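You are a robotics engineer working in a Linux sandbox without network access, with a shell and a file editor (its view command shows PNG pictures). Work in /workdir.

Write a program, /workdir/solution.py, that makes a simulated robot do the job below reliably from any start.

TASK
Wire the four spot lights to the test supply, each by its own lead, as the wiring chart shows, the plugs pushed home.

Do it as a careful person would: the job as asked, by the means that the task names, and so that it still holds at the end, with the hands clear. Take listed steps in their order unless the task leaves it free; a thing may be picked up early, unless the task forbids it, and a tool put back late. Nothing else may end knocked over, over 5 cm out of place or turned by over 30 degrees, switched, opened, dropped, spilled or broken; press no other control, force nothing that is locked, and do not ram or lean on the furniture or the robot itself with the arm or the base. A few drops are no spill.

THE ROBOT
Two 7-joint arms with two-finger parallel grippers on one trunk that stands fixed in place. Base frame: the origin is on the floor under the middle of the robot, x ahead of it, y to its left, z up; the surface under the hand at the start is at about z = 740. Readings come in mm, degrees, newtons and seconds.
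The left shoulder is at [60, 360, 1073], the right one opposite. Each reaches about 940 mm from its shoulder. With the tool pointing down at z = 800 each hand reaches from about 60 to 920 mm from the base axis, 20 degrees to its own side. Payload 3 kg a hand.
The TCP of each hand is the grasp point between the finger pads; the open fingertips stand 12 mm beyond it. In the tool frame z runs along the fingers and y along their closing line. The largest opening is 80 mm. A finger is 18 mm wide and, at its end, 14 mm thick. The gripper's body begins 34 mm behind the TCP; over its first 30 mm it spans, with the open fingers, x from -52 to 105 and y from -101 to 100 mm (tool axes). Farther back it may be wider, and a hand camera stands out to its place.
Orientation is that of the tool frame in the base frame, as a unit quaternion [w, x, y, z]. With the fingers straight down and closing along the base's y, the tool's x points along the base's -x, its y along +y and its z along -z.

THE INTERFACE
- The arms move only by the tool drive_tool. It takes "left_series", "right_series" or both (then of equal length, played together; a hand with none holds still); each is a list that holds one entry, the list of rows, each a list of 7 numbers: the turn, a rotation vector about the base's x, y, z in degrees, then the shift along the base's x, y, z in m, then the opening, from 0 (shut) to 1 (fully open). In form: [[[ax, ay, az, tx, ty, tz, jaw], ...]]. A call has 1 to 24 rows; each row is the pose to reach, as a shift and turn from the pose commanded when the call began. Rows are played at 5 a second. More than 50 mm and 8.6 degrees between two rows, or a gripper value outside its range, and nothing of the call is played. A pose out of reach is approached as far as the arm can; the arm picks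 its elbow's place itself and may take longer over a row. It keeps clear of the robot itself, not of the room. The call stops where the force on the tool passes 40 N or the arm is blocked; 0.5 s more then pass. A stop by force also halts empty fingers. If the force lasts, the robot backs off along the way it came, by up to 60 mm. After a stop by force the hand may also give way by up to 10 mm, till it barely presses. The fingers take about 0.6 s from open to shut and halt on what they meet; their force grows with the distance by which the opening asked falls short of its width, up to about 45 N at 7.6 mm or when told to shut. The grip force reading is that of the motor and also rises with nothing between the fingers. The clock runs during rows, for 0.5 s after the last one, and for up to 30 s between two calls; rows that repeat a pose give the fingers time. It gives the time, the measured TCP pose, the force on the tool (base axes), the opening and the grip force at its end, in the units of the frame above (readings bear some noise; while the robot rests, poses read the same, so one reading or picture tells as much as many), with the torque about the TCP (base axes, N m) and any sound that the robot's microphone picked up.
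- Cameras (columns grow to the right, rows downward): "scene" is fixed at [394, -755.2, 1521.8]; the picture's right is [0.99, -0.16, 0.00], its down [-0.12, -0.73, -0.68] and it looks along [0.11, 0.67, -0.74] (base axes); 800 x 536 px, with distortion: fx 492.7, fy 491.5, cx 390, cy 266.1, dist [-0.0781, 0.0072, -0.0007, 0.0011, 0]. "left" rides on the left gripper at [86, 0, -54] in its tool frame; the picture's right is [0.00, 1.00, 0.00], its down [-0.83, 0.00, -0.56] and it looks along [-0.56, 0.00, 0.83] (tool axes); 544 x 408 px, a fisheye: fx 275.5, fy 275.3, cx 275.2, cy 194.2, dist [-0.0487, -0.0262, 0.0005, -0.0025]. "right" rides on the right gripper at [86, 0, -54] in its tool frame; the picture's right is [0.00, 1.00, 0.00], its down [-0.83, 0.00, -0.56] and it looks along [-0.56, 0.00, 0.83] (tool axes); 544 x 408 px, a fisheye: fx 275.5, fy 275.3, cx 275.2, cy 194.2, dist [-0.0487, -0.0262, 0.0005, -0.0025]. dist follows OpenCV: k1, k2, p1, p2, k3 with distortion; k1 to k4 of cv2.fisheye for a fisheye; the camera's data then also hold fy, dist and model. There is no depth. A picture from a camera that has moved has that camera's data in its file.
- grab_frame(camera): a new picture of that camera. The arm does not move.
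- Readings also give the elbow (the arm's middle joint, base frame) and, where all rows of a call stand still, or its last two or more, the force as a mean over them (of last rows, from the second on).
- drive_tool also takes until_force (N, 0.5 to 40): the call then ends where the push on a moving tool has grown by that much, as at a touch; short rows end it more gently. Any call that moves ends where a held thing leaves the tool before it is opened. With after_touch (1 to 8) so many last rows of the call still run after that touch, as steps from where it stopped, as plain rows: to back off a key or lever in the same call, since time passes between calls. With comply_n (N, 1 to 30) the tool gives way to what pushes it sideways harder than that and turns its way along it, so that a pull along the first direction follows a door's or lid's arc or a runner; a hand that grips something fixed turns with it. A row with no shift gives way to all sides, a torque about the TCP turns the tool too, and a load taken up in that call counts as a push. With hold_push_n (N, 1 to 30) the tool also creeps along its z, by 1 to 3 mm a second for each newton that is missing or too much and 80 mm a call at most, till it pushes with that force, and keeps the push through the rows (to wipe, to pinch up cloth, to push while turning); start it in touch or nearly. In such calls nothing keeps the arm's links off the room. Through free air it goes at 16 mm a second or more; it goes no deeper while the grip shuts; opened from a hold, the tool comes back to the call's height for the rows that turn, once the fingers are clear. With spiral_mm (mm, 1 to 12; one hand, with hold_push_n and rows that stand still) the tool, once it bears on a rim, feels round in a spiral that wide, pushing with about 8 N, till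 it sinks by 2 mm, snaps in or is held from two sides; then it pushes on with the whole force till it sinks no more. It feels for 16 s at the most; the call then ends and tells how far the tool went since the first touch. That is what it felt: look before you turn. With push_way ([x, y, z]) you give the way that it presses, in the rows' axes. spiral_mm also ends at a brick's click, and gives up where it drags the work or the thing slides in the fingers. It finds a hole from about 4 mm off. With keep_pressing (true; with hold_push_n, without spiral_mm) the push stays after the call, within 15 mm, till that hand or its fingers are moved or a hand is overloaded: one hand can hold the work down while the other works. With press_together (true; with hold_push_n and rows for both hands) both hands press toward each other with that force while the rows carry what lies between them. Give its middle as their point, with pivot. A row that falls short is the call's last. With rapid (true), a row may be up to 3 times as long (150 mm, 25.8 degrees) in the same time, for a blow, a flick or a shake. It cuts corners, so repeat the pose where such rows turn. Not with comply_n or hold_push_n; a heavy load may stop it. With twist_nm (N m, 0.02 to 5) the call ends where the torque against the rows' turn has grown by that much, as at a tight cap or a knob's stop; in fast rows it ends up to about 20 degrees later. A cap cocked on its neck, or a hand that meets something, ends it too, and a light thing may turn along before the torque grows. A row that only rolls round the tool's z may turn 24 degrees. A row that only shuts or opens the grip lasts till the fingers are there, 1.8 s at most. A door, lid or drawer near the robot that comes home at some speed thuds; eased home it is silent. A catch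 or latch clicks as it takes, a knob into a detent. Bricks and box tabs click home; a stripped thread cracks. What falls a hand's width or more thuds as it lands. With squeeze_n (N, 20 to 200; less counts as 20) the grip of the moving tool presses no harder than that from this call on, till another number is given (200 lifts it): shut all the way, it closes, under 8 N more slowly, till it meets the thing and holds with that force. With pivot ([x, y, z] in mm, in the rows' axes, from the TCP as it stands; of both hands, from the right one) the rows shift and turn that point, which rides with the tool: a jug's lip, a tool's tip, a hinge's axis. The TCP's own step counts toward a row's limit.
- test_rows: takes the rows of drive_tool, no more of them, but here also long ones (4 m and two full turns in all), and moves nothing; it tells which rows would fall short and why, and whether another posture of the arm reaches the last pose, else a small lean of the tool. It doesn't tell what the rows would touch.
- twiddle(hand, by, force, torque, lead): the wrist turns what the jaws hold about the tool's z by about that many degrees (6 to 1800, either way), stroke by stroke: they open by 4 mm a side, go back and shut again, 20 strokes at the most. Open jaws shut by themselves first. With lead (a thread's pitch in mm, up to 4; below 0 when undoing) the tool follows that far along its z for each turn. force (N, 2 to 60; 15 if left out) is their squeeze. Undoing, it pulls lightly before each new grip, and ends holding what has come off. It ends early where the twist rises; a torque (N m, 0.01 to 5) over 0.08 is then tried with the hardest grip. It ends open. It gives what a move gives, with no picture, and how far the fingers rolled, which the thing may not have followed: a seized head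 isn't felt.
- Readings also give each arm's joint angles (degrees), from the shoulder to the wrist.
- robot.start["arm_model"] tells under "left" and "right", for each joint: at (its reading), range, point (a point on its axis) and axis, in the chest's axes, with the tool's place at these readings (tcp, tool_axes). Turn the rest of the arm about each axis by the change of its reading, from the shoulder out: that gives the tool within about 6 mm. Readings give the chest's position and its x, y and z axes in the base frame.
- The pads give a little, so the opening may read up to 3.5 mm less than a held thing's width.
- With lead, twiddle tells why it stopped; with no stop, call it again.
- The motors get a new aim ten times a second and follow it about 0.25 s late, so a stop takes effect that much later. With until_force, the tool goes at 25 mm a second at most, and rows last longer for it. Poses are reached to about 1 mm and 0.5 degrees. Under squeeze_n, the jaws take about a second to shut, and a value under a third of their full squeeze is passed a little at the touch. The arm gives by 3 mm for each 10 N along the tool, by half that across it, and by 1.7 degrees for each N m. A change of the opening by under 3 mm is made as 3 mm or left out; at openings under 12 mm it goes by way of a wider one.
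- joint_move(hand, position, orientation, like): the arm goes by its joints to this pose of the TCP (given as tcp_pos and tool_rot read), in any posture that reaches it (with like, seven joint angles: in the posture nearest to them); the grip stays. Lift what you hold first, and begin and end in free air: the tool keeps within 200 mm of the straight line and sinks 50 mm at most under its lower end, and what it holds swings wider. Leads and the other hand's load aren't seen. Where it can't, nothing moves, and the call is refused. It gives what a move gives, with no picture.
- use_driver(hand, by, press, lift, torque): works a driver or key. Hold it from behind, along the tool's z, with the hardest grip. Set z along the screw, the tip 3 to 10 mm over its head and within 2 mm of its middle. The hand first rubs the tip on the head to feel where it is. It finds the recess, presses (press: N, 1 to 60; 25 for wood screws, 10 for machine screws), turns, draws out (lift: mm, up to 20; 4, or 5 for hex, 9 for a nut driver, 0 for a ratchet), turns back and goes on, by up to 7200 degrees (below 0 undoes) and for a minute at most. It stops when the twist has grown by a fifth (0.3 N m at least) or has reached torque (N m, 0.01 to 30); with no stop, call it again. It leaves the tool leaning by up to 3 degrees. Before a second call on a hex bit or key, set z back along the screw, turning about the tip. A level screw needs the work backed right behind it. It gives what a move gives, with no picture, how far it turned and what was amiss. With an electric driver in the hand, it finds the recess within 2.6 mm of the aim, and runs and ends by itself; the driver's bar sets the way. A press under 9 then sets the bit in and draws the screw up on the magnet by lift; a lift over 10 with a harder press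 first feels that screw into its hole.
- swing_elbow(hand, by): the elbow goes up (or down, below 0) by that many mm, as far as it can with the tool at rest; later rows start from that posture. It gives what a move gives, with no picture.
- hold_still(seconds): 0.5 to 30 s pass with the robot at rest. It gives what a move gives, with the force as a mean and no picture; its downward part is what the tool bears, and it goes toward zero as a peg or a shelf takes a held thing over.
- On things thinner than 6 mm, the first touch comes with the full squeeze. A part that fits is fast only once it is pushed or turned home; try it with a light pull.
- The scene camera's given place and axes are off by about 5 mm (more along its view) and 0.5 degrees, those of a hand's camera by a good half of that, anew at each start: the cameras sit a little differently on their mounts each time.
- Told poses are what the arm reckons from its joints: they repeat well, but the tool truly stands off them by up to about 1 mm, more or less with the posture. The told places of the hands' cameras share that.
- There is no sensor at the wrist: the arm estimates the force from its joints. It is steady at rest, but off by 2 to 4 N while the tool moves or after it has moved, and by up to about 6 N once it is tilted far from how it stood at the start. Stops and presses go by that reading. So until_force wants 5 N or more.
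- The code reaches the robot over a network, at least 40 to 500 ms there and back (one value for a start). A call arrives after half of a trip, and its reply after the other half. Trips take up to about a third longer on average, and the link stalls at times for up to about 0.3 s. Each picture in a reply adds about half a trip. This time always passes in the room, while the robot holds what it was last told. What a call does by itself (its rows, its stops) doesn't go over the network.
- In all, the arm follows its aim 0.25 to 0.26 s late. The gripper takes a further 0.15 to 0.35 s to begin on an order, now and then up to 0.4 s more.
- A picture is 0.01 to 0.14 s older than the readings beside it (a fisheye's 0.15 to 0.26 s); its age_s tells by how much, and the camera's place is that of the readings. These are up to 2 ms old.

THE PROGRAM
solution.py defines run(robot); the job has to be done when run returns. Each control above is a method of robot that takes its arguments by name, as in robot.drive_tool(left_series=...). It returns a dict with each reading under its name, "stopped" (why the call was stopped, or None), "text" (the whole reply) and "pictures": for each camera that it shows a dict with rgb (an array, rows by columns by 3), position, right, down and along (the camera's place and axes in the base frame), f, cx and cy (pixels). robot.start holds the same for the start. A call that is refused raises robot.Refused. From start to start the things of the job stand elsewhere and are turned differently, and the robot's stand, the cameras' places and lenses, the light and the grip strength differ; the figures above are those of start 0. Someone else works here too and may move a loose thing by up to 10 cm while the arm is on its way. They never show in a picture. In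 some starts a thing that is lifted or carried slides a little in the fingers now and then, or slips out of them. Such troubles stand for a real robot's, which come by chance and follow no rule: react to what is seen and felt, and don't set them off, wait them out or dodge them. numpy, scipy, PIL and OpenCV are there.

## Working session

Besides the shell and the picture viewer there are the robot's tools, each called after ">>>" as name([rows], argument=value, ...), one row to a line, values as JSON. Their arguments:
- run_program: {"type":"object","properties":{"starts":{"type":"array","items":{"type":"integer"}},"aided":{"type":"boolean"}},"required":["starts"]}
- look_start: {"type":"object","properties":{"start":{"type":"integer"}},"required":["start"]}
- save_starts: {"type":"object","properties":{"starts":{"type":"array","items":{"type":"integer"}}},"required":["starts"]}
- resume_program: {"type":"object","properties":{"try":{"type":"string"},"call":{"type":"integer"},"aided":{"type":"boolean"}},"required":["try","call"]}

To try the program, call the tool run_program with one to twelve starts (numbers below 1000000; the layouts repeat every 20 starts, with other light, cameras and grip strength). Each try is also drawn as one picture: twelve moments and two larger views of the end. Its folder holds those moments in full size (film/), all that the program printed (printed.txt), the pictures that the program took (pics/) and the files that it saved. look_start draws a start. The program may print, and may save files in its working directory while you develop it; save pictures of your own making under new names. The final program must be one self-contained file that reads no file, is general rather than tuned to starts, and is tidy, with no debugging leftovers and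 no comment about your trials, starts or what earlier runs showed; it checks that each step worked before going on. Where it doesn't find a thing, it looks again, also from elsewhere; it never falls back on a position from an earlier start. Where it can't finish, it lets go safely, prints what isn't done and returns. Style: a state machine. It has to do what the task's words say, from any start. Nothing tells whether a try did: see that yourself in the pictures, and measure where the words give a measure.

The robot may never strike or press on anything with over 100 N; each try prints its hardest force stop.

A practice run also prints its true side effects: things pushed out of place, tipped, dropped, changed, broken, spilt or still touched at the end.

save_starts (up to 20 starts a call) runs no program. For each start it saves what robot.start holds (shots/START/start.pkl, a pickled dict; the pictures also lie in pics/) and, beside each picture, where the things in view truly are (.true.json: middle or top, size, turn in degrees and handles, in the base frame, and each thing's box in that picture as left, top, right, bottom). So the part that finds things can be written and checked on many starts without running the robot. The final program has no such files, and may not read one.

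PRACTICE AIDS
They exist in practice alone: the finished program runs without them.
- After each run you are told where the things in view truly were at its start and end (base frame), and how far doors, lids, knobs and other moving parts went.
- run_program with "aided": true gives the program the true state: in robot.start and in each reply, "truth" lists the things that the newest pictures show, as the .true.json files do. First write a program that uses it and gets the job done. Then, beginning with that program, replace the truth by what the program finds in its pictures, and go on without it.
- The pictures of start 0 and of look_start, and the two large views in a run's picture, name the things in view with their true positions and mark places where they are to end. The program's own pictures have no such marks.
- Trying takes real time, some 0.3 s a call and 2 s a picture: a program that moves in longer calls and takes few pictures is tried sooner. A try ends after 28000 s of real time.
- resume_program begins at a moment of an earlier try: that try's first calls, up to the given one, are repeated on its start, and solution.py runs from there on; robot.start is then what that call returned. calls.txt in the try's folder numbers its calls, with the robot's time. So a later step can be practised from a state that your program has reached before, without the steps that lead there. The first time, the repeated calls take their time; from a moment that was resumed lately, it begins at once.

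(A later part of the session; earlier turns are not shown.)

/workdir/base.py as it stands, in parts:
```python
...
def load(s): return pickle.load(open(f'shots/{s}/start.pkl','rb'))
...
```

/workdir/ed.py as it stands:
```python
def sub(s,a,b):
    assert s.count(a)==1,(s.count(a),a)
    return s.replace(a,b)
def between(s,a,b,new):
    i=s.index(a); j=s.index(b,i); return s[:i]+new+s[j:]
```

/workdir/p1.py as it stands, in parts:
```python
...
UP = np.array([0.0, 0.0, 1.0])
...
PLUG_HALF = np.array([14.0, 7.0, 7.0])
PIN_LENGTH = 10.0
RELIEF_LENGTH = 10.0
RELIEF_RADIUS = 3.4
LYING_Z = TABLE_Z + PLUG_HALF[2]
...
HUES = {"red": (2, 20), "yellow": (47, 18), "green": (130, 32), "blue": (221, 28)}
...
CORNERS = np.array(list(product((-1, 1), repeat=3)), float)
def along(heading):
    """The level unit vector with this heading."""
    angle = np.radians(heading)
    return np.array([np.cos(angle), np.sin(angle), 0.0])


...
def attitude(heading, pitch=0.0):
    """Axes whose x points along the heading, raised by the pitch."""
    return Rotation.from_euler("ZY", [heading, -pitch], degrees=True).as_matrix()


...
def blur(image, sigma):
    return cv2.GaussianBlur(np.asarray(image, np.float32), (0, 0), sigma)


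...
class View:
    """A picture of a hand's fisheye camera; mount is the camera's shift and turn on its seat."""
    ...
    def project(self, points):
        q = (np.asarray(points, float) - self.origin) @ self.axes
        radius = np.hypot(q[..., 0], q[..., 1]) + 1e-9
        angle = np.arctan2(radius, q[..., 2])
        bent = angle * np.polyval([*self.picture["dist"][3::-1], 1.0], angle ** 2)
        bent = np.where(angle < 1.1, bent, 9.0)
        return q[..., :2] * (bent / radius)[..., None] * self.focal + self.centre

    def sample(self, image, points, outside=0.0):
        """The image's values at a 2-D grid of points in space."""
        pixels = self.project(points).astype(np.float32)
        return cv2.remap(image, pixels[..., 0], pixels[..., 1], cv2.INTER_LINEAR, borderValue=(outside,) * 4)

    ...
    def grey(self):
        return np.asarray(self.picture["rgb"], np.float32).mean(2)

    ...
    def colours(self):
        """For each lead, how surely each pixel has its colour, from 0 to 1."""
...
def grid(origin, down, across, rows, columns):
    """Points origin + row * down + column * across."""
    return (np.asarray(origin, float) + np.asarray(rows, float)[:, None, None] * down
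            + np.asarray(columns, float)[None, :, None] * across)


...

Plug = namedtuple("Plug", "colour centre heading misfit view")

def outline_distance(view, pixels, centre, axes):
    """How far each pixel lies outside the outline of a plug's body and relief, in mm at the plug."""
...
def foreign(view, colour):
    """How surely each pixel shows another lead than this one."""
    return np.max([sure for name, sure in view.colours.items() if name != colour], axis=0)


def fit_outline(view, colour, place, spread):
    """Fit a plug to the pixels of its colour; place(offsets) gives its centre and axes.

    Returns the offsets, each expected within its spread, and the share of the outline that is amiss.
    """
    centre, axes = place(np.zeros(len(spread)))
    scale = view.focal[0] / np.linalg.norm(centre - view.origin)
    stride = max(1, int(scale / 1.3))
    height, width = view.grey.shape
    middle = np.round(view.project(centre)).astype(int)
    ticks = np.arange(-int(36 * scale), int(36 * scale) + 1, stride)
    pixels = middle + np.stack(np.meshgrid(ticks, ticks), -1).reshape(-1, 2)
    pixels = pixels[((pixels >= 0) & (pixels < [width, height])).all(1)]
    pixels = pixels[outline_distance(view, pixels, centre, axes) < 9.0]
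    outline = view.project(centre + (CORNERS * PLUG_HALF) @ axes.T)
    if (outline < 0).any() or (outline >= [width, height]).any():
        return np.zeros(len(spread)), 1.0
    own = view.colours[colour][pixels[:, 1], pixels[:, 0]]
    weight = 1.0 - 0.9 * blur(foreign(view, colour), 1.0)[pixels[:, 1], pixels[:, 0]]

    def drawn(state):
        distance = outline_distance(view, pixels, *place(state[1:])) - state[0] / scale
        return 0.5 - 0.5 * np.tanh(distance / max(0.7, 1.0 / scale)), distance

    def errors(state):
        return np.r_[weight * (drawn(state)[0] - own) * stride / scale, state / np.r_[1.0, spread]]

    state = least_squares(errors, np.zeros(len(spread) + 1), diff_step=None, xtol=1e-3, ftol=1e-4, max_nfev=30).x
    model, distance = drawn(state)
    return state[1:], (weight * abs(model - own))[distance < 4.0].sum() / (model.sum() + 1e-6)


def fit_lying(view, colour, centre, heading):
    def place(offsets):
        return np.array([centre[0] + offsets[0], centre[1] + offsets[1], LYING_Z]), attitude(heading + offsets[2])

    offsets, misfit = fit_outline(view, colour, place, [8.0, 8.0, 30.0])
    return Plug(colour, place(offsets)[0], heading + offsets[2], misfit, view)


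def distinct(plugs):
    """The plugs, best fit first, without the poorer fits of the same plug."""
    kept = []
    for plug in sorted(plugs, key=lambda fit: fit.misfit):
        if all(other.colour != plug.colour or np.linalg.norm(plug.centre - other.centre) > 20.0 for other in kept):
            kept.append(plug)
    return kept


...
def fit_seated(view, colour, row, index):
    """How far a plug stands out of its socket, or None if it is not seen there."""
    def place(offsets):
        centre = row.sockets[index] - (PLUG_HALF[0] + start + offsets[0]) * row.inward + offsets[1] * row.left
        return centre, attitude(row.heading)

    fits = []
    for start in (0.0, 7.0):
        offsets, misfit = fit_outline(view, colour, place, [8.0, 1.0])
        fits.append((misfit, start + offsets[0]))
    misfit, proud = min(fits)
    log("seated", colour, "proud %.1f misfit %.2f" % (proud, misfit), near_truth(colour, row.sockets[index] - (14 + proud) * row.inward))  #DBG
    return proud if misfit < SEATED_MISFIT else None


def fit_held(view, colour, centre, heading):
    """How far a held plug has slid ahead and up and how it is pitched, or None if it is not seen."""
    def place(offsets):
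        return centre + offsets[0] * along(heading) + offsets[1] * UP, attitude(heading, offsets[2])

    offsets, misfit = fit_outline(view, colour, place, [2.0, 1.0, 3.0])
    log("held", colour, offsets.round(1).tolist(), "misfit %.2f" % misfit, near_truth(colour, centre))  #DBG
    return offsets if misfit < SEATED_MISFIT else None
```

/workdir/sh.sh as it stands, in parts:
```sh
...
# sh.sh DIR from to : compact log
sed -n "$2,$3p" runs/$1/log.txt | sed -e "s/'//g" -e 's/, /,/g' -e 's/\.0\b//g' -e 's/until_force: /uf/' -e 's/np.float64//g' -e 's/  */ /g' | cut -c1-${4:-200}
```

```bash
cd /workdir && python3 - <<'E'
from ed import *
s=open('p1.py').read()
s=between(s,'def fit_outline(','def distinct(','''def outline_errors(view, colour, centre, axes):
    """A function that compares a plug near this pose with the pixels of its colour; None if it is out of view."""
    scale = view.focal[0] / np.linalg.norm(centre - view.origin)
    stride = max(1, int(scale / 1.3))
    height, width = view.grey.shape
    outline = view.project(centre + (CORNERS * PLUG_HALF) @ axes.T)
    if (outline < 0).any() or (outline >= [width, height]).any():
        return None
    ticks = np.arange(-int(36 * scale), int(36 * scale) + 1, stride)
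    pixels = np.round(view.project(centre)).astype(int) + np.stack(np.meshgrid(ticks, ticks), -1).reshape(-1, 2)
    pixels = pixels[((pixels >= 0) & (pixels < [width, height])).all(1)]
    pixels = pixels[outline_distance(view, pixels, centre, axes) < 9.0]
    own = view.colours[colour][pixels[:, 1], pixels[:, 0]]
    weight = 1.0 - 0.9 * blur(foreign(view, colour), 1.0)[pixels[:, 1], pixels[:, 0]]

    def compare(centre, axes, bleed):
        """The errors of the pixels, and the share of the outline that is amiss."""
        distance = outline_distance(view, pixels, centre, axes) - bleed / scale
        drawn = 0.5 - 0.5 * np.tanh(distance / max(0.7, 1.0 / scale))
        errors = weight * (drawn - own)
        return errors * stride / scale, abs(errors)[distance < 4.0].sum() / (drawn.sum() + 1e-6)

    return compare


def fit_outline(views, colour, place, spread):
    """Fit a plug to the pixels of its colour; place(offsets) gives its centre and axes.

    Returns the offsets, each expected within its spread, and the share of the outline that is amiss.
    """
    comparers = [outline_errors(view, colour, *place(np.zeros(len(spread)))) for view in views]
    if None in comparers:
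        return np.zeros(len(spread)), 1.0

    def compared(state):
        return [compare(*place(state[1:]), state[0]) for compare in comparers]

    def errors(state):
        return np.concatenate([errors for errors, _ in compared(state)] + [state / np.r_[1.0, spread]])

    state = least_squares(errors, np.zeros(len(spread) + 1), xtol=1e-3, ftol=1e-4, max_nfev=30).x
    return state[1:], max(misfit for _, misfit in compared(state))


def fit_lying(view, colour, centre, heading):
    def place(offsets):
        return np.array([centre[0] + offsets[0], centre[1] + offsets[1], LYING_Z]), attitude(heading + offsets[2])

    offsets, misfit = fit_outline([view], colour, place, [8.0, 8.0, 30.0])
    return Plug(colour, place(offsets)[0], heading + offsets[2], 0.0, misfit, view)


def fit_resting(plug, view):
    """The plug with its height and pitch from a second view, as when it rests on a lead; as it was if that fails."""
    def place(offsets):
        return plug.centre + offsets[:3], attitude(plug.heading + offsets[3], offsets[4])

    offsets, misfit = fit_outline([plug.view, view], plug.colour, place, [8.0, 8.0, 4.0, 10.0, 10.0])
    log("resting", offsets.round(1).tolist(), "misfit %.2f" % misfit)  #DBG
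    return offsets, misfit


''')
s=sub(s,'"colour centre heading misfit view"','"colour centre heading pitch misfit view"')
s=sub(s,'fit_outline(view, colour, place, [8.0, 1.0])','fit_outline([view], colour, place, [8.0, 1.0])')
s=sub(s,'fit_outline(view, colour, place, [2.0, 1.0, 3.0])','fit_outline([view], colour, place, [2.0, 1.0, 3.0])')
open('p1.py','w').write(s)
E
cat > t6.py <<'E'
import re,glob,pickle,sys
exec(open('p1.py').read())
def log(*a): pass
def V(d,n):
    p=pickle.load(open(f'{d}/v{n:03d}.pkl','rb')); return View(p['picture'],p['mount']),p['truth']
from multiprocessing import Pool
def job(a):
    d,ns,nh,col,c,h=a
    (vs,_),(vh,T)=V(d,ns),V(d,nh); T=T['things'] if isinstance(T,dict) else T
    t=min([t for t in T if t['name']==col+' plug'],key=lambda t:np.linalg.norm(np.array(t['centre'])-c))
    p=fit_lying(vh,col,c,h); o,m=fit_resting(p,vs)
    ang=np.degrees(np.arccos(np.dot(*[(v.origin-c)/np.linalg.norm(v.origin-c) for v in (vs,vh)])))
    return d[5:],nh,col,ang,o[2],o[4],m,t['centre'][2]-747,t['tilt']-90,*(np.array(t['centre'])-p.centre-o[:3])[:2],*(np.array(t['centre'])-p.centre)[:2]
J=[]
for d in sorted(glob.glob(sys.argv[1])):
    for l in open(d+'/log.txt'):
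        if l.startswith('  shot'): n=int(l.split()[1])
        if l.startswith('found'): ns=n
        if l.startswith('== APPROACH') or l.startswith('== PICK'): col=l.split()[-1]
        m=re.match(r'hover \[\((\[.*?\]), (-?\d+),',l)
        if m and col in HUES: J.append((d,ns,n,col,np.array(eval(m[1])),float(m[2])))
R=Pool(8).map(job,J)
A=np.array([r[3:] for r in R]); lev=(abs(A[:,4])<.5)&(abs(A[:,5])<.5)&(A[:,3]<0.4)
print(len(A),lev.sum(),'ang z pitch misfit | xy err two, one'); print(A[lev].mean(0).round(2)); print(A[lev].std(0).round(2))
for r in R:
    if abs(r[4])>2.5 or abs(r[5])>5 or abs(r[8])>1 or r[7]>0 or r[6]>0.4: print(r[0],r[1],r[2],'ang %.0f z %.1f p %.1f m %.2f | T z %d p %d'%r[3:9])
E
nproc; time python3 t6.py 'runs/01[123]_start*'
```

```text
2
184 163 ang z pitch misfit | xy err two, one
[20.98  2.13 -1.58  0.17  0.    0.   -0.04 -0.11 -0.05  0.1 ]
[11.87  2.49  4.61  0.02  0.    0.    0.82  1.03  1.04  1.19]
011_start40 20 blue ang 37 z 3.3 p 2.1 m 0.17 | T z 0 p 0
011_start40 22 blue ang 18 z 2.9 p -2.3 m 0.16 | T z 0 p 0
011_start40 26 green ang 12 z 5.0 p -0.1 m 0.18 | T z 0 p 0
011_start40 30 red ang 30 z 3.5 p -3.5 m 0.18 | T z 0 p 0
011_start40 34 yellow ang 13 z 7.9 p -11.5 m 0.20 | T z 0 p 0
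011_start44 19 blue ang 37 z 0.9 p -2.7 m 0.15 | T z 1 p -2
011_start44 22 blue ang 46 z 2.8 p 1.7 m 0.15 | T z 0 p 0
011_start44 25 green ang 31 z 3.1 p 0.2 m 0.15 | T z 0 p -1
011_start44 31 yellow ang 14 z 2.5 p -6.0 m 0.15 | T z 0 p 0
011_start44 37 red ang 40 z 3.8 p -4.0 m 0.21 | T z 0 p 0
011_start44 40 red ang 22 z 16.6 p 0.5 m 0.12 | T z 15 p 4
011_start44 42 red ang 14 z 2.6 p -1.6 m 0.21 | T z 0 p 0
011_start44 46 red ang 15 z 4.4 p 0.8 m 0.20 | T z 0 p 0
011_start44 48 red ang 15 z 4.0 p -6.3 m 0.20 | T z 0 p 0
011_start44 50 red ang 38 z 3.4 p -3.9 m 0.21 | T z 0 p 0
011_start44 53 green ang 30 z 2.6 p 0.3 m 0.17 | T z 0 p 0
011_start44 55 green ang 36 z 4.4 p -8.1 m 0.22 | T z 1 p 0
011_start44 61 green ang 17 z 3.3 p 0.9 m 0.16 | T z 0 p 0
011_start44 63 green ang 33 z 6.3 p -3.7 m 0.23 | T z 1 p 0
011_start44 66 green ang 29 z 2.9 p 0.3 m 0.14 | T z 0 p 0
011_start44 69 green ang 10 z 4.1 p -2.1 m 0.15 | T z 0 p 0
011_start44 75 red ang 28 z 3.6 p -5.3 m 0.15 | T z 1 p -5
011_start44 77 yellow ang 2 z 0.8 p -10.9 m 0.17 | T z 0 p 0
011_start51 28 blue ang 9 z 0.9 p -7.2 m 0.17 | T z 0 p -1
011_start51 32 yellow ang 10 z 4.5 p -5.0 m 0.16 | T z 0 p 0
011_start51 36 red ang 15 z 3.4 p -4.8 m 0.17 | T z 0 p 0
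011_start51 40 red ang 11 z 1.0 p 5.6 m 0.18 | T z 0 p 0
011_start51 48 green ang 22 z 1.3 p 5.3 m 0.19 | T z 0 p 0
012_start48 20 green ang 38 z -0.9 p 5.4 m 0.17 | T z 0 p 0
012_start48 23 green ang 38 z 0.8 p 5.6 m 0.17 | T z 0 p 0
012_start48 28 blue ang 36 z -0.6 p 5.6 m 0.20 | T z 0 p 0
012_start48 36 red ang 41 z 3.9 p 1.2 m 0.15 | T z 0 p 0
012_start48 39 blue ang 35 z 2.7 p 1.3 m 0.15 | T z 0 p 0
012_start48 46 green ang 24 z 0.8 p -6.2 m 0.15 | T z 0 p 0
012_start48 49 yellow ang 16 z -1.3 p -6.8 m 0.16 | T z 0 p 0
012_start48 52 red ang 7 z -5.4 p -0.2 m 0.17 | T z 0 p 0
012_start55 17 blue ang 22 z 2.7 p -1.4 m 0.16 | T z 0 p 0
012_start55 24 blue ang 39 z 4.8 p 6.6 m 0.20 | T z 0 p 0
012_start55 29 green ang 30 z 4.5 p -1.4 m 0.18 | T z 0 p 0
012_start55 32 red ang 10 z 6.8 p -5.2 m 0.16 | T z 0 p 0
012_start55 35 yellow ang 21 z 6.2 p 0.0 m 0.16 | T z 0 p 0
012_start55 38 blue ang 34 z 2.9 p -3.4 m 0.16 | T z 1 p -4
012_start55 42 blue ang 4 z 0.7 p -7.7 m 0.16 | T z 0 p 0
012_start55 44 blue ang 7 z 2.7 p -8.1 m 0.19 | T z 0 p 0
012_start55 47 green ang 5 z 6.1 p 0.9 m 0.20 | T z 0 p 0
012_start55 49 green ang 14 z 5.0 p -2.8 m 0.17 | T z 0 p 0
012_start55 55 yellow ang 20 z 2.8 p -3.1 m 0.16 | T z 0 p 0
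012_start57 20 green ang 44 z 4.1 p 3.1 m 0.16 | T z 0 p 0
012_start57 30 red ang 10 z 9.2 p -10.5 m 0.19 | T z 0 p 0
012_start57 33 yellow ang 23 z 5.2 p -1.1 m 0.17 | T z 0 p 0
012_start57 36 blue ang 33 z -3.3 p -0.4 m 0.15 | T z 0 p 0
012_start57 38 blue ang 10 z -3.4 p -2.8 m 0.15 | T z 0 p 0
012_start57 41 red ang 9 z 5.0 p -11.2 m 0.19 | T z 0 p 0
012_start57 44 green ang 3 z 4.9 p -3.7 m 0.17 | T z 0 p 0
012_start57 46 green ang 20 z -5.8 p 0.5 m 0.15 | T z 0 p 0
012_start57 51 yellow ang 10 z 0.7 p -5.5 m 0.16 | T z 0 p 0
012_start59 17 blue ang 28 z 3.9 p 2.2 m 0.16 | T z 0 p 0
012_start59 22 blue ang 29 z 3.1 p 1.5 m 0.16 | T z 0 p 0
012_start59 25 green ang 6 z 2.3 p -7.3 m 0.16 | T z 0 p 0
012_start59 31 red ang 17 z 2.5 p -0.2 m 0.16 | T z 0 p 0
012_start64 18 blue ang 44 z 3.4 p 2.1 m 0.17 | T z 0 p 0
012_start64 20 green ang 36 z 4.0 p 0.5 m 0.18 | T z 0 p -1
012_start64 22 green ang 30 z 5.9 p -5.6 m 0.18 | T z 0 p -1
012_start64 24 green ang 18 z 5.0 p -1.9 m 0.16 | T z 0 p -2
012_start64 30 red ang 5 z 6.5 p -10.7 m 0.20 | T z 0 p 0
012_start64 38 green ang 27 z 4.8 p 2.9 m 0.20 | T z 2 p 0
012_start64 41 blue ang 38 z -0.2 p -1.9 m 0.16 | T z 1 p -3
012_start64 43 blue ang 4 z 2.5 p -11.9 m 0.17 | T z 1 p -3
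012_start64 46 red ang 8 z 3.4 p -8.3 m 0.17 | T z 0 p 0
012_start64 57 green ang 17 z -4.2 p -5.0 m 0.16 | T z 0 p 0
012_start64 59 green ang 4 z -2.8 p -8.4 m 0.17 | T z 0 p -1
012_start67 18 blue ang 20 z 1.8 p -7.4 m 0.20 | T z 0 p 0
012_start67 21 red ang 10 z -0.9 p -2.9 m 0.16 | T z 0 p -2
012_start67 24 green ang 28 z 5.3 p -3.1 m 0.15 | T z 0 p 0
012_start67 27 yellow ang 37 z 4.0 p -3.2 m 0.20 | T z 0 p 0
012_start67 32 blue ang 11 z 6.1 p -8.3 m 0.17 | T z 0 p 0
012_start67 35 green ang 4 z -1.9 p -6.4 m 0.14 | T z 0 p 0
012_start67 38 red ang 11 z 4.6 p 0.5 m 0.16 | T z 0 p 0
012_start67 52 yellow ang 37 z 4.3 p 1.5 m 0.16 | T z 0 p 0
013_start41 18 blue ang 33 z 2.9 p 0.5 m 0.16 | T z 0 p 0
013_start41 21 red ang 6 z 2.5 p -17.1 m 0.19 | T z 0 p 0
013_start41 24 green ang 18 z 3.1 p -6.0 m 0.15 | T z 0 p 0
013_start41 27 yellow ang 34 z 3.1 p -1.2 m 0.18 | T z 0 p 0
013_start41 32 blue ang 11 z -3.5 p 1.9 m 0.17 | T z 0 p 0
013_start41 38 red ang 8 z 5.5 p -12.1 m 0.21 | T z 0 p 0
013_start43 18 red ang 17 z 7.0 p 1.8 m 0.17 | T z 0 p 0
013_start43 21 blue ang 30 z 4.3 p 1.2 m 0.16 | T z 0 p 0
013_start43 24 green ang 16 z 2.7 p 3.0 m 0.21 | T z 0 p 0
013_start43 27 yellow ang 31 z 2.8 p -0.8 m 0.16 | T z 0 p 0
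013_start43 32 green ang 14 z 7.2 p -1.9 m 0.19 | T z 0 p 0
013_start43 37 red ang 7 z 8.0 p -11.4 m 0.17 | T z 1 p -5
013_start43 40 blue ang 5 z -6.5 p 0.1 m 0.18 | T z 0 p 0
013_start43 43 yellow ang 30 z 3.2 p 2.0 m 0.16 | T z 0 p 0
013_start46 20 blue ang 29 z 3.6 p 1.0 m 0.16 | T z 0 p 0
013_start46 23 red ang 15 z 1.9 p 12.8 m 0.16 | T z 0 p 0
013_start46 26 green ang 8 z 2.1 p -5.6 m 0.15 | T z 0 p 0
013_start46 29 yellow ang 28 z 2.8 p -1.4 m 0.16 | T z 0 p 0
013_start46 33 blue ang 13 z 3.8 p 12.4 m 0.17 | T z 0 p 0
013_start46 36 red ang 8 z 3.9 p -11.8 m 0.18 | T z 0 p 0
013_start46 39 green ang 19 z 1.2 p -6.0 m 0.18 | T z 0 p 0
013_start52 17 blue ang 21 z 3.5 p 4.1 m 0.20 | T z 0 p 0
013_start52 30 red ang 7 z 2.6 p -7.3 m 0.16 | T z 0 p 0
013_start52 33 yellow ang 23 z 3.2 p 0.0 m 0.17 | T z 0 p 0
013_start52 38 green ang 15 z 6.1 p -12.9 m 0.15 | T z 4 p -12
013_start52 41 green ang 20 z 6.2 p -11.4 m 0.15 | T z 3 p -11
013_start52 44 green ang 16 z 1.0 p -7.3 m 0.18 | T z 0 p 0
013_start52 47 blue ang 9 z 3.4 p -6.9 m 0.16 | T z 0 p 0
013_start52 50 red ang 6 z 2.1 p -13.3 m 0.18 | T z 0 p 0
013_start54 17 blue ang 21 z 5.6 p -0.1 m 0.18 | T z 0 p 0
013_start54 22 blue ang 14 z 1.5 p -7.4 m 0.15 | T z 0 p -2
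013_start54 28 red ang 29 z 4.6 p 0.7 m 0.16 | T z 0 p 0
013_start54 31 yellow ang 16 z 7.4 p -11.0 m 0.20 | T z 0 p 0
013_start54 34 blue ang 10 z 3.4 p -5.8 m 0.16 | T z 0 p 0
013_start54 37 green ang 7 z 3.3 p -8.3 m 0.17 | T z 0 p 0
013_start87 21 red ang 10 z 5.0 p -3.7 m 0.17 | T z 0 p -2
013_start87 27 yellow ang 37 z 4.3 p 3.4 m 0.18 | T z 0 p 0
013_start87 32 blue ang 10 z 5.1 p -11.2 m 0.17 | T z 0 p 0
013_start87 35 green ang 5 z 3.3 p -11.7 m 0.18 | T z 0 p 0
013_start87 41 yellow ang 20 z 2.9 p 0.3 m 0.17 | T z 0 p 0
real	0m41.577s
user	1m20.181s
sys	0m1.665s
```

```bash
cd /workdir && grep -B1 "^held yellow" runs/013_start87/log.txt | grep shot; cat > hv.py <<'E'
import sys,pickle,cv2,numpy as np
ims=[]
for a in sys.argv[1:]:
    d,n=a.split(':'); im=pickle.load(open(f'runs/{d}/v{int(n):03d}.pkl','rb'))['picture']['rgb'][:,:,::-1]
    im=np.clip(im.astype(float)*130/np.median(im),0,255).astype(np.uint8)[170:330,215:335]
    im=cv2.resize(im,None,fx=2.5,fy=2.5,interpolation=cv2.INTER_CUBIC); cv2.putText(im,a[4:],(4,16),0,0.5,(0,255,255),1); ims.append(im)
cv2.imwrite('v/a.png',np.hstack(ims))
E
python3 hv.py 013_start52:39 013_start52:45 013_start87:28 013_start87:44 013_start52:48
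```

```text
  shot 28 left
  shot 44 right
```

View /workdir/v/a.png

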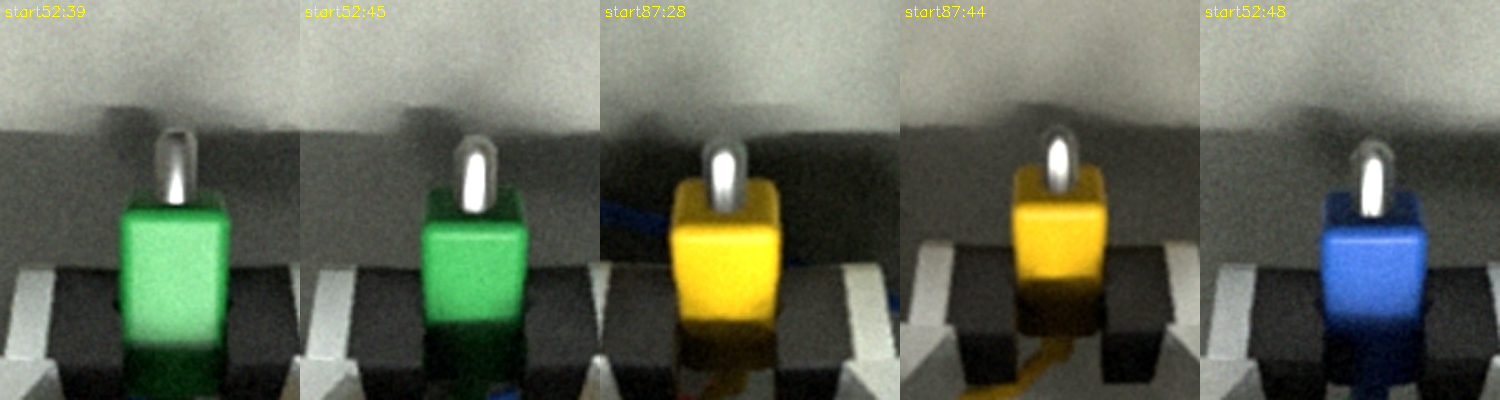

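```bash
cd /workdir && cat > t7.py <<'E'
import re,glob,pickle,sys
exec(open('p1.py').read())
def log(*a): pass
def measure(view,colour,centre,heading):
    steps=np.arange(2.0,34.0,0.25)
    strip=grid(centre+PLUG_HALF[2]*UP,along(heading),along(heading+90),steps,[-5,-4,4,5])
    own=view.sample(view.colours[colour],strip).mean(1)
    rgb=view.sample(view.rgb,strip).mean(1)
    light=rgb.max(1)
    chroma=np.ptp(rgb,axis=1)
    k=np.argmin(np.gradient(blur(light[:,None],2.0)[:,0])*(own>0.5*own.max()))
    # front face level
    lvl=own[k+6]
    a=k+6+np.argmax(own[k+6:]<0.5*lvl)
    lv2=chroma[k+8]; a2=k+8+np.argmax(chroma[k+8:]<0.5*lv2)
    out=[]
    for aa in (a,a2):
        sight=view.origin-strip[k].mean(0); el=np.degrees(np.arcsin(sight[2]/np.linalg.norm(sight)))
        sight=view.origin-strip[aa].mean(0); el2=np.degrees(np.arcsin(sight[2]/np.linalg.norm(sight)))
        h=(steps[aa]-steps[k])*np.sin(np.radians(el2))
        out.append(el2-np.degrees(np.arccos(min(h/14,1))))
    return steps[k]-14,*out,lvl
R=[]
for d in sorted(glob.glob(sys.argv[1])):
    for l in open(d+'/log.txt'):
        if l.startswith('  shot'): n=int(l.split()[1])
        m=re.match(r'held (\w+) (\[.*?\]) misfit (\S+) T(\[.*?\])( tilt(\d+))?',l)
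        if m:
            p=pickle.load(open(f'{d}/v{n:03d}.pkl','rb')); T=p['truth']; T=T['things'] if isinstance(T,dict) else T
            t=min([t for t in T if t['name']==m[1]+' plug'],key=lambda t:np.linalg.norm(np.array(t['centre'])-p['pos']))
            c=np.array(t['centre'])-eval(m[4]); h=np.degrees(np.arctan2(p['axes'][0,1],-p['axes'][1,1]))
            R.append((d[5:],n,m[1],*measure(View(p['picture'],p['mount']),m[1],c,h),int(m[6] or 90)-90,*eval(m[4])))
A=np.array([r[3:] for r in R])
for k in (1,2):
    e=A[:,k]-A[:,4]; print('err',e.mean().round(1),e.std().round(1),{c:(round(e[[r[2]==c for r in R]].mean(),1),round(e[[r[2]==c for r in R]].std(),1)) for c in HUES})
for r,a in zip(R,A):
    if abs(a[4])>3 or abs(a[2]-a[4]-np.median(A[:,2]-A[:,4]))>5: print(*r[:3],a.round(1).tolist())
print(np.polyfit(A[:,5],A[:,0],1),np.std(A[:,0]-A[:,5]))
E
python3 t7.py 'runs/01[123]_start*' | sed 's/np.float64//g'
```

```text
err -4.5 1.7 {'red': ((-4.0), (1.2)), 'yellow': ((-3.3), (1.1)), 'green': ((-6.2), (1.7)), 'blue': ((-4.3), (1.0))}
err -3.7 1.9 {'red': ((-3.6), (0.8)), 'yellow': ((-4.4), (0.9)), 'green': ((-3.0), (3.2)), 'blue': ((-3.7), (0.9))}
012_start59 40 green [-0.8, -1.2, -1.2, 1.0, 5.0, -0.2, 0.3, -0.7]
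013_start43 38 red [2.5, -8.5, -6.2, 0.9, -4.0, 2.4, -0.7, 1.5]
013_start46 40 green [0.2, -6.3, 13.4, 1.0, 1.0, 1.0, -0.1, 0.5]
013_start52 31 red [0.8, 1.8, -0.6, 1.0, 4.0, 1.6, -0.3, 0.3]
013_start52 39 green [2.5, -17.3, -11.8, 0.5, -13.0, 3.1, -1.0, 4.0]
013_start52 42 green [1.8, -17.6, -11.0, 0.6, -11.0, 2.8, -1.0, 2.5]
013_start87 28 yellow [0.5, 4.9, 1.2, 1.0, 8.0, 1.2, -0.6, -0.7]
013_start87 44 yellow [-0.5, 3.9, 1.5, 1.0, 8.0, 1.2, 0.3, -0.7]
[0.54983456 0.21432191] 0.8840908474180815
```

```bash
cd /workdir && python3 - <<'E'
from ed import *
s=open('p1.py').read()
s=between(s,'def outline_errors(','def distinct(','''def fit_outline(view, colour, place, spread):
    """Fit a plug to the pixels of its colour; place(offsets) gives its centre and axes.

    Returns the offsets, each expected within its spread, and the share of the outline that is amiss.
    """
    centre, axes = place(np.zeros(len(spread)))
    size = view.grey.shape[::-1]
    outline = view.project(centre + (CORNERS * PLUG_HALF) @ axes.T)
    if (outline < 0).any() or (outline >= size).any():
        return np.zeros(len(spread)), 1.0
    scale = view.focal[0] / np.linalg.norm(centre - view.origin)
    stride = max(1, int(scale / 1.3))
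    ticks = np.arange(-int(36 * scale), int(36 * scale) + 1, stride)
    pixels = np.round(view.project(centre)).astype(int) + np.stack(np.meshgrid(ticks, ticks), -1).reshape(-1, 2)
    pixels = pixels[((pixels >= 0) & (pixels < size)).all(1)]
    pixels = pixels[outline_distance(view, pixels, centre, axes) < 9.0]
    own = view.colours[colour][pixels[:, 1], pixels[:, 0]]
    weight = 1.0 - 0.9 * blur(foreign(view, colour), 1.0)[pixels[:, 1], pixels[:, 0]]

    def drawn(state):
        distance = outline_distance(view, pixels, *place(state[1:])) - state[0] / scale
        return 0.5 - 0.5 * np.tanh(distance / max(0.7, 1.0 / scale)), distance

    def errors(state):
        return np.r_[weight * (drawn(state)[0] - own) * stride / scale, state / np.r_[1.0, spread]]

    state = least_squares(errors, np.zeros(len(spread) + 1), xtol=1e-3, ftol=1e-4, max_nfev=30).x
    model, distance = drawn(state)
    return state[1:], (weight * abs(model - own))[distance < 4.0].sum() / (model.sum() + 1e-6)


def fit_lying(view, colour, centre, heading):
    def place(offsets):
        return np.array([centre[0] + offsets[0], centre[1] + offsets[1], LYING_Z]), attitude(heading + offsets[2])

    offsets, misfit = fit_outline(view, colour, place, [8.0, 8.0, 30.0])
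    return Plug(colour, place(offsets)[0], heading + offsets[2], misfit, view)


''')
s=sub(s,'"colour centre heading pitch misfit view"','"colour centre heading misfit view"')
s=sub(s,'fit_outline([view], colour, place, [8.0, 1.0])','fit_outline(view, colour, place, [8.0, 1.0])')
s=s[:s.index('def fit_held(')]+'''def measure_held(view, colour, centre, heading):
    """The centre and the pitch of a plug in the fingers, or None if it is not seen near that centre.

    Along its top, the plug turns darker at the front edge and ends at the foot of the front face.
    The more it hangs its nose, the shorter that face looks.
    """
    step = 0.25
    ahead = np.arange(5.0, 36.0, step)
    strip = grid(centre + PLUG_HALF[2] * UP, along(heading), along(heading + 90.0), ahead, [-5, -4, 4, 5])
    own = view.sample(view.colours[colour], strip).reshape(-1, 2, 2).mean(2).min(1)
    foot = int(np.argmax(own < 0.3))
    if ahead[foot] < 12.0:
        return None
    light = blur(view.sample(view.rgb, strip).mean(1).max(1)[:, None], 2.0)[:, 0]
    edge = int(np.argmin(np.gradient(light)[:foot - 7]))
    sight = view.origin - strip[foot].mean(0)
    steep = np.arcsin(sight[2] / np.linalg.norm(sight))
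    face = (foot - edge) * step * np.sin(steep) + EDGE_ROUNDING
    pitch = np.degrees(steep - np.arccos(min(face / (2.0 * PLUG_HALF[2]), 1.0)))
    contrast = light[max(edge - 6, 0)] / light[edge + 6]
    log("held", colour, "ahead %.1f pitch %.1f contrast %.2f" % (ahead[edge] - 14, pitch, contrast), near_truth(colour, centre))  #DBG
    if contrast < 1.15:
        return centre, 0.0
    pitch = np.clip(pitch, -16.0, 5.0) * (abs(pitch) > 4.0)
    return strip[edge].mean(0) - attitude(heading, pitch) @ (PLUG_HALF * [1.0, 0.0, 1.0]), pitch
'''
s=sub(s,'RELIEF_LENGTH = 10.0\n','EDGE_ROUNDING = 0.8\nRELIEF_LENGTH = 10.0\n')
open('p1.py','w').write(s)
E
cat > t7.py <<'E'
import re,glob,pickle,sys
exec(open('p1.py').read())
L=[]
def log(*a): L.append(a)
def near_truth(*a): return ''
R=[]
for d in sorted(glob.glob(sys.argv[1])):
    for l in open(d+'/log.txt'):
        if l.startswith('  shot'): n=int(l.split()[1])
        m=re.match(r'held (\w+) (.*) T(\[.*?\])( tilt(\d+))?',l)
        if m:
            p=pickle.load(open(f'{d}/v{n:03d}.pkl','rb')); T=p['truth']; T=T['things'] if isinstance(T,dict) else T
            t=min([t for t in T if t['name']==m[1]+' plug'],key=lambda t:np.linalg.norm(np.array(t['centre'])-p['pos']))
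            c=np.array(t['centre'])-eval(m[3]); h=np.degrees(np.arctan2(p['axes'][0,1],-p['axes'][1,1]))
            r=measure_held(View(p['picture'],p['mount']),m[1],c,h)
            if r is None: print('none',d,n); continue
            v=[float(x) for x in L[-1][2].split()[1::2]]
            R.append((d[5:],n,m[1],*v,r[1],int(m[5] or 90)-90,*(np.array(t['centre'])-r[0])))
A=np.array([r[3:] for r in R]); e=A[:,1]-A[:,4]
print('err',e.mean().round(1),e.std().round(1),{c:(round(e[[r[2]==c for r in R]].mean(),1),round(e[[r[2]==c for r in R]].std(),1)) for c in HUES})
print('centre err',A[:,5:].mean(0).round(2),A[:,5:].std(0).round(2),'contrast',A[:,2].min(),np.percentile(A[:,2],5))
for r,a in zip(R,A):
    if abs(a[4])>3 or a[3]!=0: print(*r[:3],a.round(1).tolist())
E
python3 t7.py 'runs/01[123]_start*' | sed 's/np.float64//g'
```

```text
none runs/013_start46 24
err -0.5 1.6 {'red': ((0.2), (1.2)), 'yellow': ((0.4), (1.2)), 'green': ((-2.0), (1.5)), 'blue': ((-0.4), (1.0))}
centre err [ 0.29 -0.03  0.2 ] [0.92 0.51 0.54] contrast 2.53 2.9225000000000003
012_start59 40 green [-0.8, 2.4, 3.1, 0.0, 5.0, 0.5, 0.3, -0.7]
013_start43 38 red [2.5, -3.9, 3.4, -0.0, -4.0, -0.1, -0.7, 1.5]
013_start52 31 red [0.8, 5.5, 2.8, 5.0, 4.0, 0.2, -0.3, 1.5]
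013_start52 39 green [2.5, -15.1, 3.0, -15.1, -13.0, 1.9, -1.0, 0.1]
013_start52 42 green [1.8, -14.3, 3.2, -14.3, -11.0, 2.3, -1.0, -1.2]
013_start54 38 green [-0.8, -7.9, 3.4, -7.9, 0.0, 2.9, -0.6, -2.3]
013_start87 28 yellow [0.5, 8.7, 2.6, 5.0, 8.0, 0.0, -0.6, 0.5]
013_start87 44 yellow [-0.5, 7.6, 2.5, 5.0, 8.0, 1.0, 0.3, 0.5]
```

```bash
cd /workdir && python3 hv.py 013_start46:24 013_start54:38 013_start46:40 012_start48:47 012_start59:40; python3 - <<'E'
import pickle
exec(open('/workdir/p1.py').read())
np.set_printoptions(linewidth=250,suppress=True)
for d,n,c in (('013_start46',24,'red'),('013_start54',38,'green')):
    p=pickle.load(open(f'/workdir/runs/{d}/v{n:03d}.pkl','rb')); v=View(p['picture'],p['mount'])
    T=p['truth']; T=T['things'] if isinstance(T,dict) else T
    t=min([t for t in T if t['name']==c+' plug'],key=lambda t:np.linalg.norm(np.array(t['centre'])-p['pos']))
    s=grid(np.array(t['centre'])+7*UP,along(0),along(90),np.arange(0,26,1.),[-4.5,4.5])
    print((v.sample(v.colours[c],s).T*10).round().astype(int)); print(v.sample(v.rgb,s).mean(1).T.round().astype(int))
E
```

```text
[[ 0  0  0 10 10 10 10 10 10 10 10 10 10 10 10 10 10 10 10 10  0  0  0  0  0  0]
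 [10 10 10 10 10 10 10 10 10 10 10 10 10 10 10 10 10 10 10  8  0  0  0  0  0  0]]
[[ 67  75  90 130 149 153 155 158 160 162 165 166 166 170 148 101  55  44  45  44  58  65  69  73  78  85]
 [ 43  41  36  47  53  53  55  56  57  58  60  61  61  69  52  26  16  17  20  24  53  65  69  73  79  85]
 [ 69  62  47  50  52  52  54  56  57  57  60  60  62  69  51  22  13  16  18  23  52  65  69  73  79  85]]
[[10 10 10 10 10 10 10 10 10 10 10 10 10 10  8  6  5  1  0  0  0  0  0  0  0  0]
 [10 10 10 10 10 10 10 10 10 10 10 10 10 10  9  9  7  2  0  0  0  0  0  0  0  0]]
[[ 40  43  45  47  48  48  49  49  49  52  64  44  20  10  14  14  16  20  30  31  31  31  30  31  35  41]
 [101 107 110 112 114 115 116 116 117 119 125 105  67  32  29  28  28  29  32  32  32  31  31  32  36  42]
 [ 57  61  63  65  67  66  67  66  67  70  80  61  33  15  17  17  18  21  29  31  31  30  29  30  34  41]]
```

View /workdir/v/a.png

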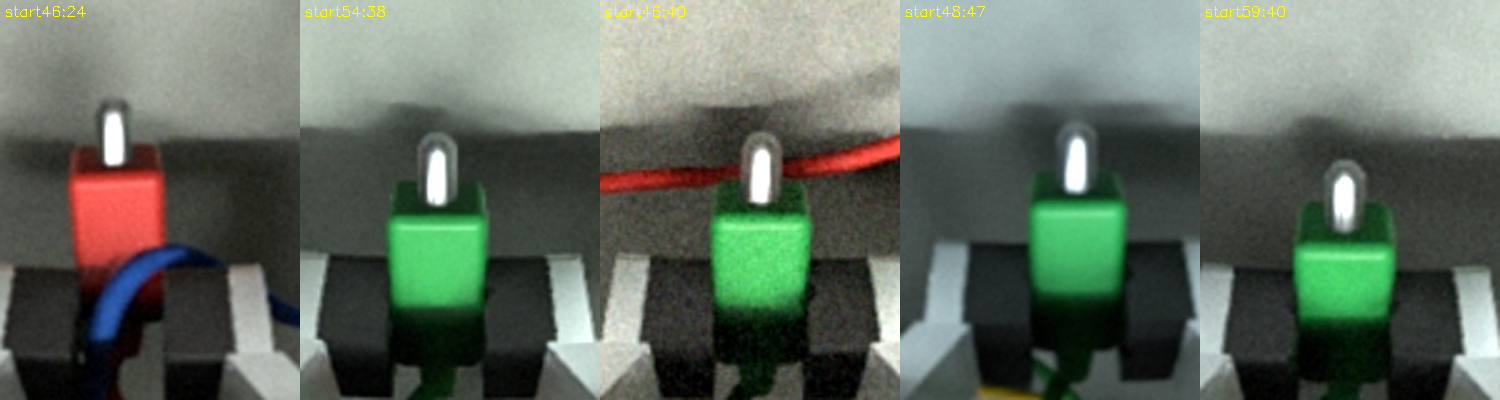

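```bash
cd /workdir && python3 - <<'E'
from ed import *
s=open('p1.py').read()
s=between(s,'    foot = int(np.argmax(own < 0.3))','    sight = view.origin - strip[foot]','''    runs = np.flatnonzero(np.diff(np.r_[0, own > 0.2, 0])).reshape(-1, 2)
    first, foot = max(runs, key=np.ptp, default=(0, 0))
    if (foot - first) * step < 4.0 or foot == len(ahead):
        return None
    light = blur(view.sample(view.rgb, strip).mean(1).max(1)[:, None], 2.0)[:, 0]
    edge = first + int(np.argmin(np.gradient(light)[first:foot - 7]))
''')
s=sub(s,'(abs(pitch) > 4.0)','(abs(pitch) > 7.0)')
s=sub(s,'if contrast < 1.15:','if contrast < 1.4:')
s=sub(s,'EDGE_ROUNDING = 0.8','EDGE_ROUNDING = 0.7')
open('p1.py','w').write(s)
E
python3 t7.py 'runs/01[123]_start*' | sed 's/np.float64//g'
```

```text
err -0.4 1.4 {'red': ((-0.0), (1.1)), 'yellow': ((0.4), (1.1)), 'green': ((-1.7), (1.1)), 'blue': ((-0.2), (0.9))}
centre err [ 0.28 -0.02  0.21] [0.91 0.52 0.47] contrast 2.53 2.924
012_start59 40 green [-0.8, 2.0, 3.1, 0.0, 5.0, 0.5, 0.3, -0.7]
013_start43 38 red [2.5, -4.3, 3.4, -0.0, -4.0, -0.1, -0.7, 1.5]
013_start52 31 red [0.8, 5.0, 2.8, 0.0, 4.0, 0.9, -0.3, 0.3]
013_start52 39 green [2.5, -14.4, 3.0, -14.4, -13.0, 1.9, -1.0, 0.3]
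013_start52 42 green [1.8, -13.6, 3.2, -13.6, -11.0, 2.3, -1.0, -1.0]
013_start87 28 yellow [0.5, 9.5, 2.6, 5.0, 8.0, 0.0, -0.6, 0.5]
013_start87 44 yellow [-0.5, 8.4, 2.5, 5.0, 8.0, 1.0, 0.3, 0.5]
```

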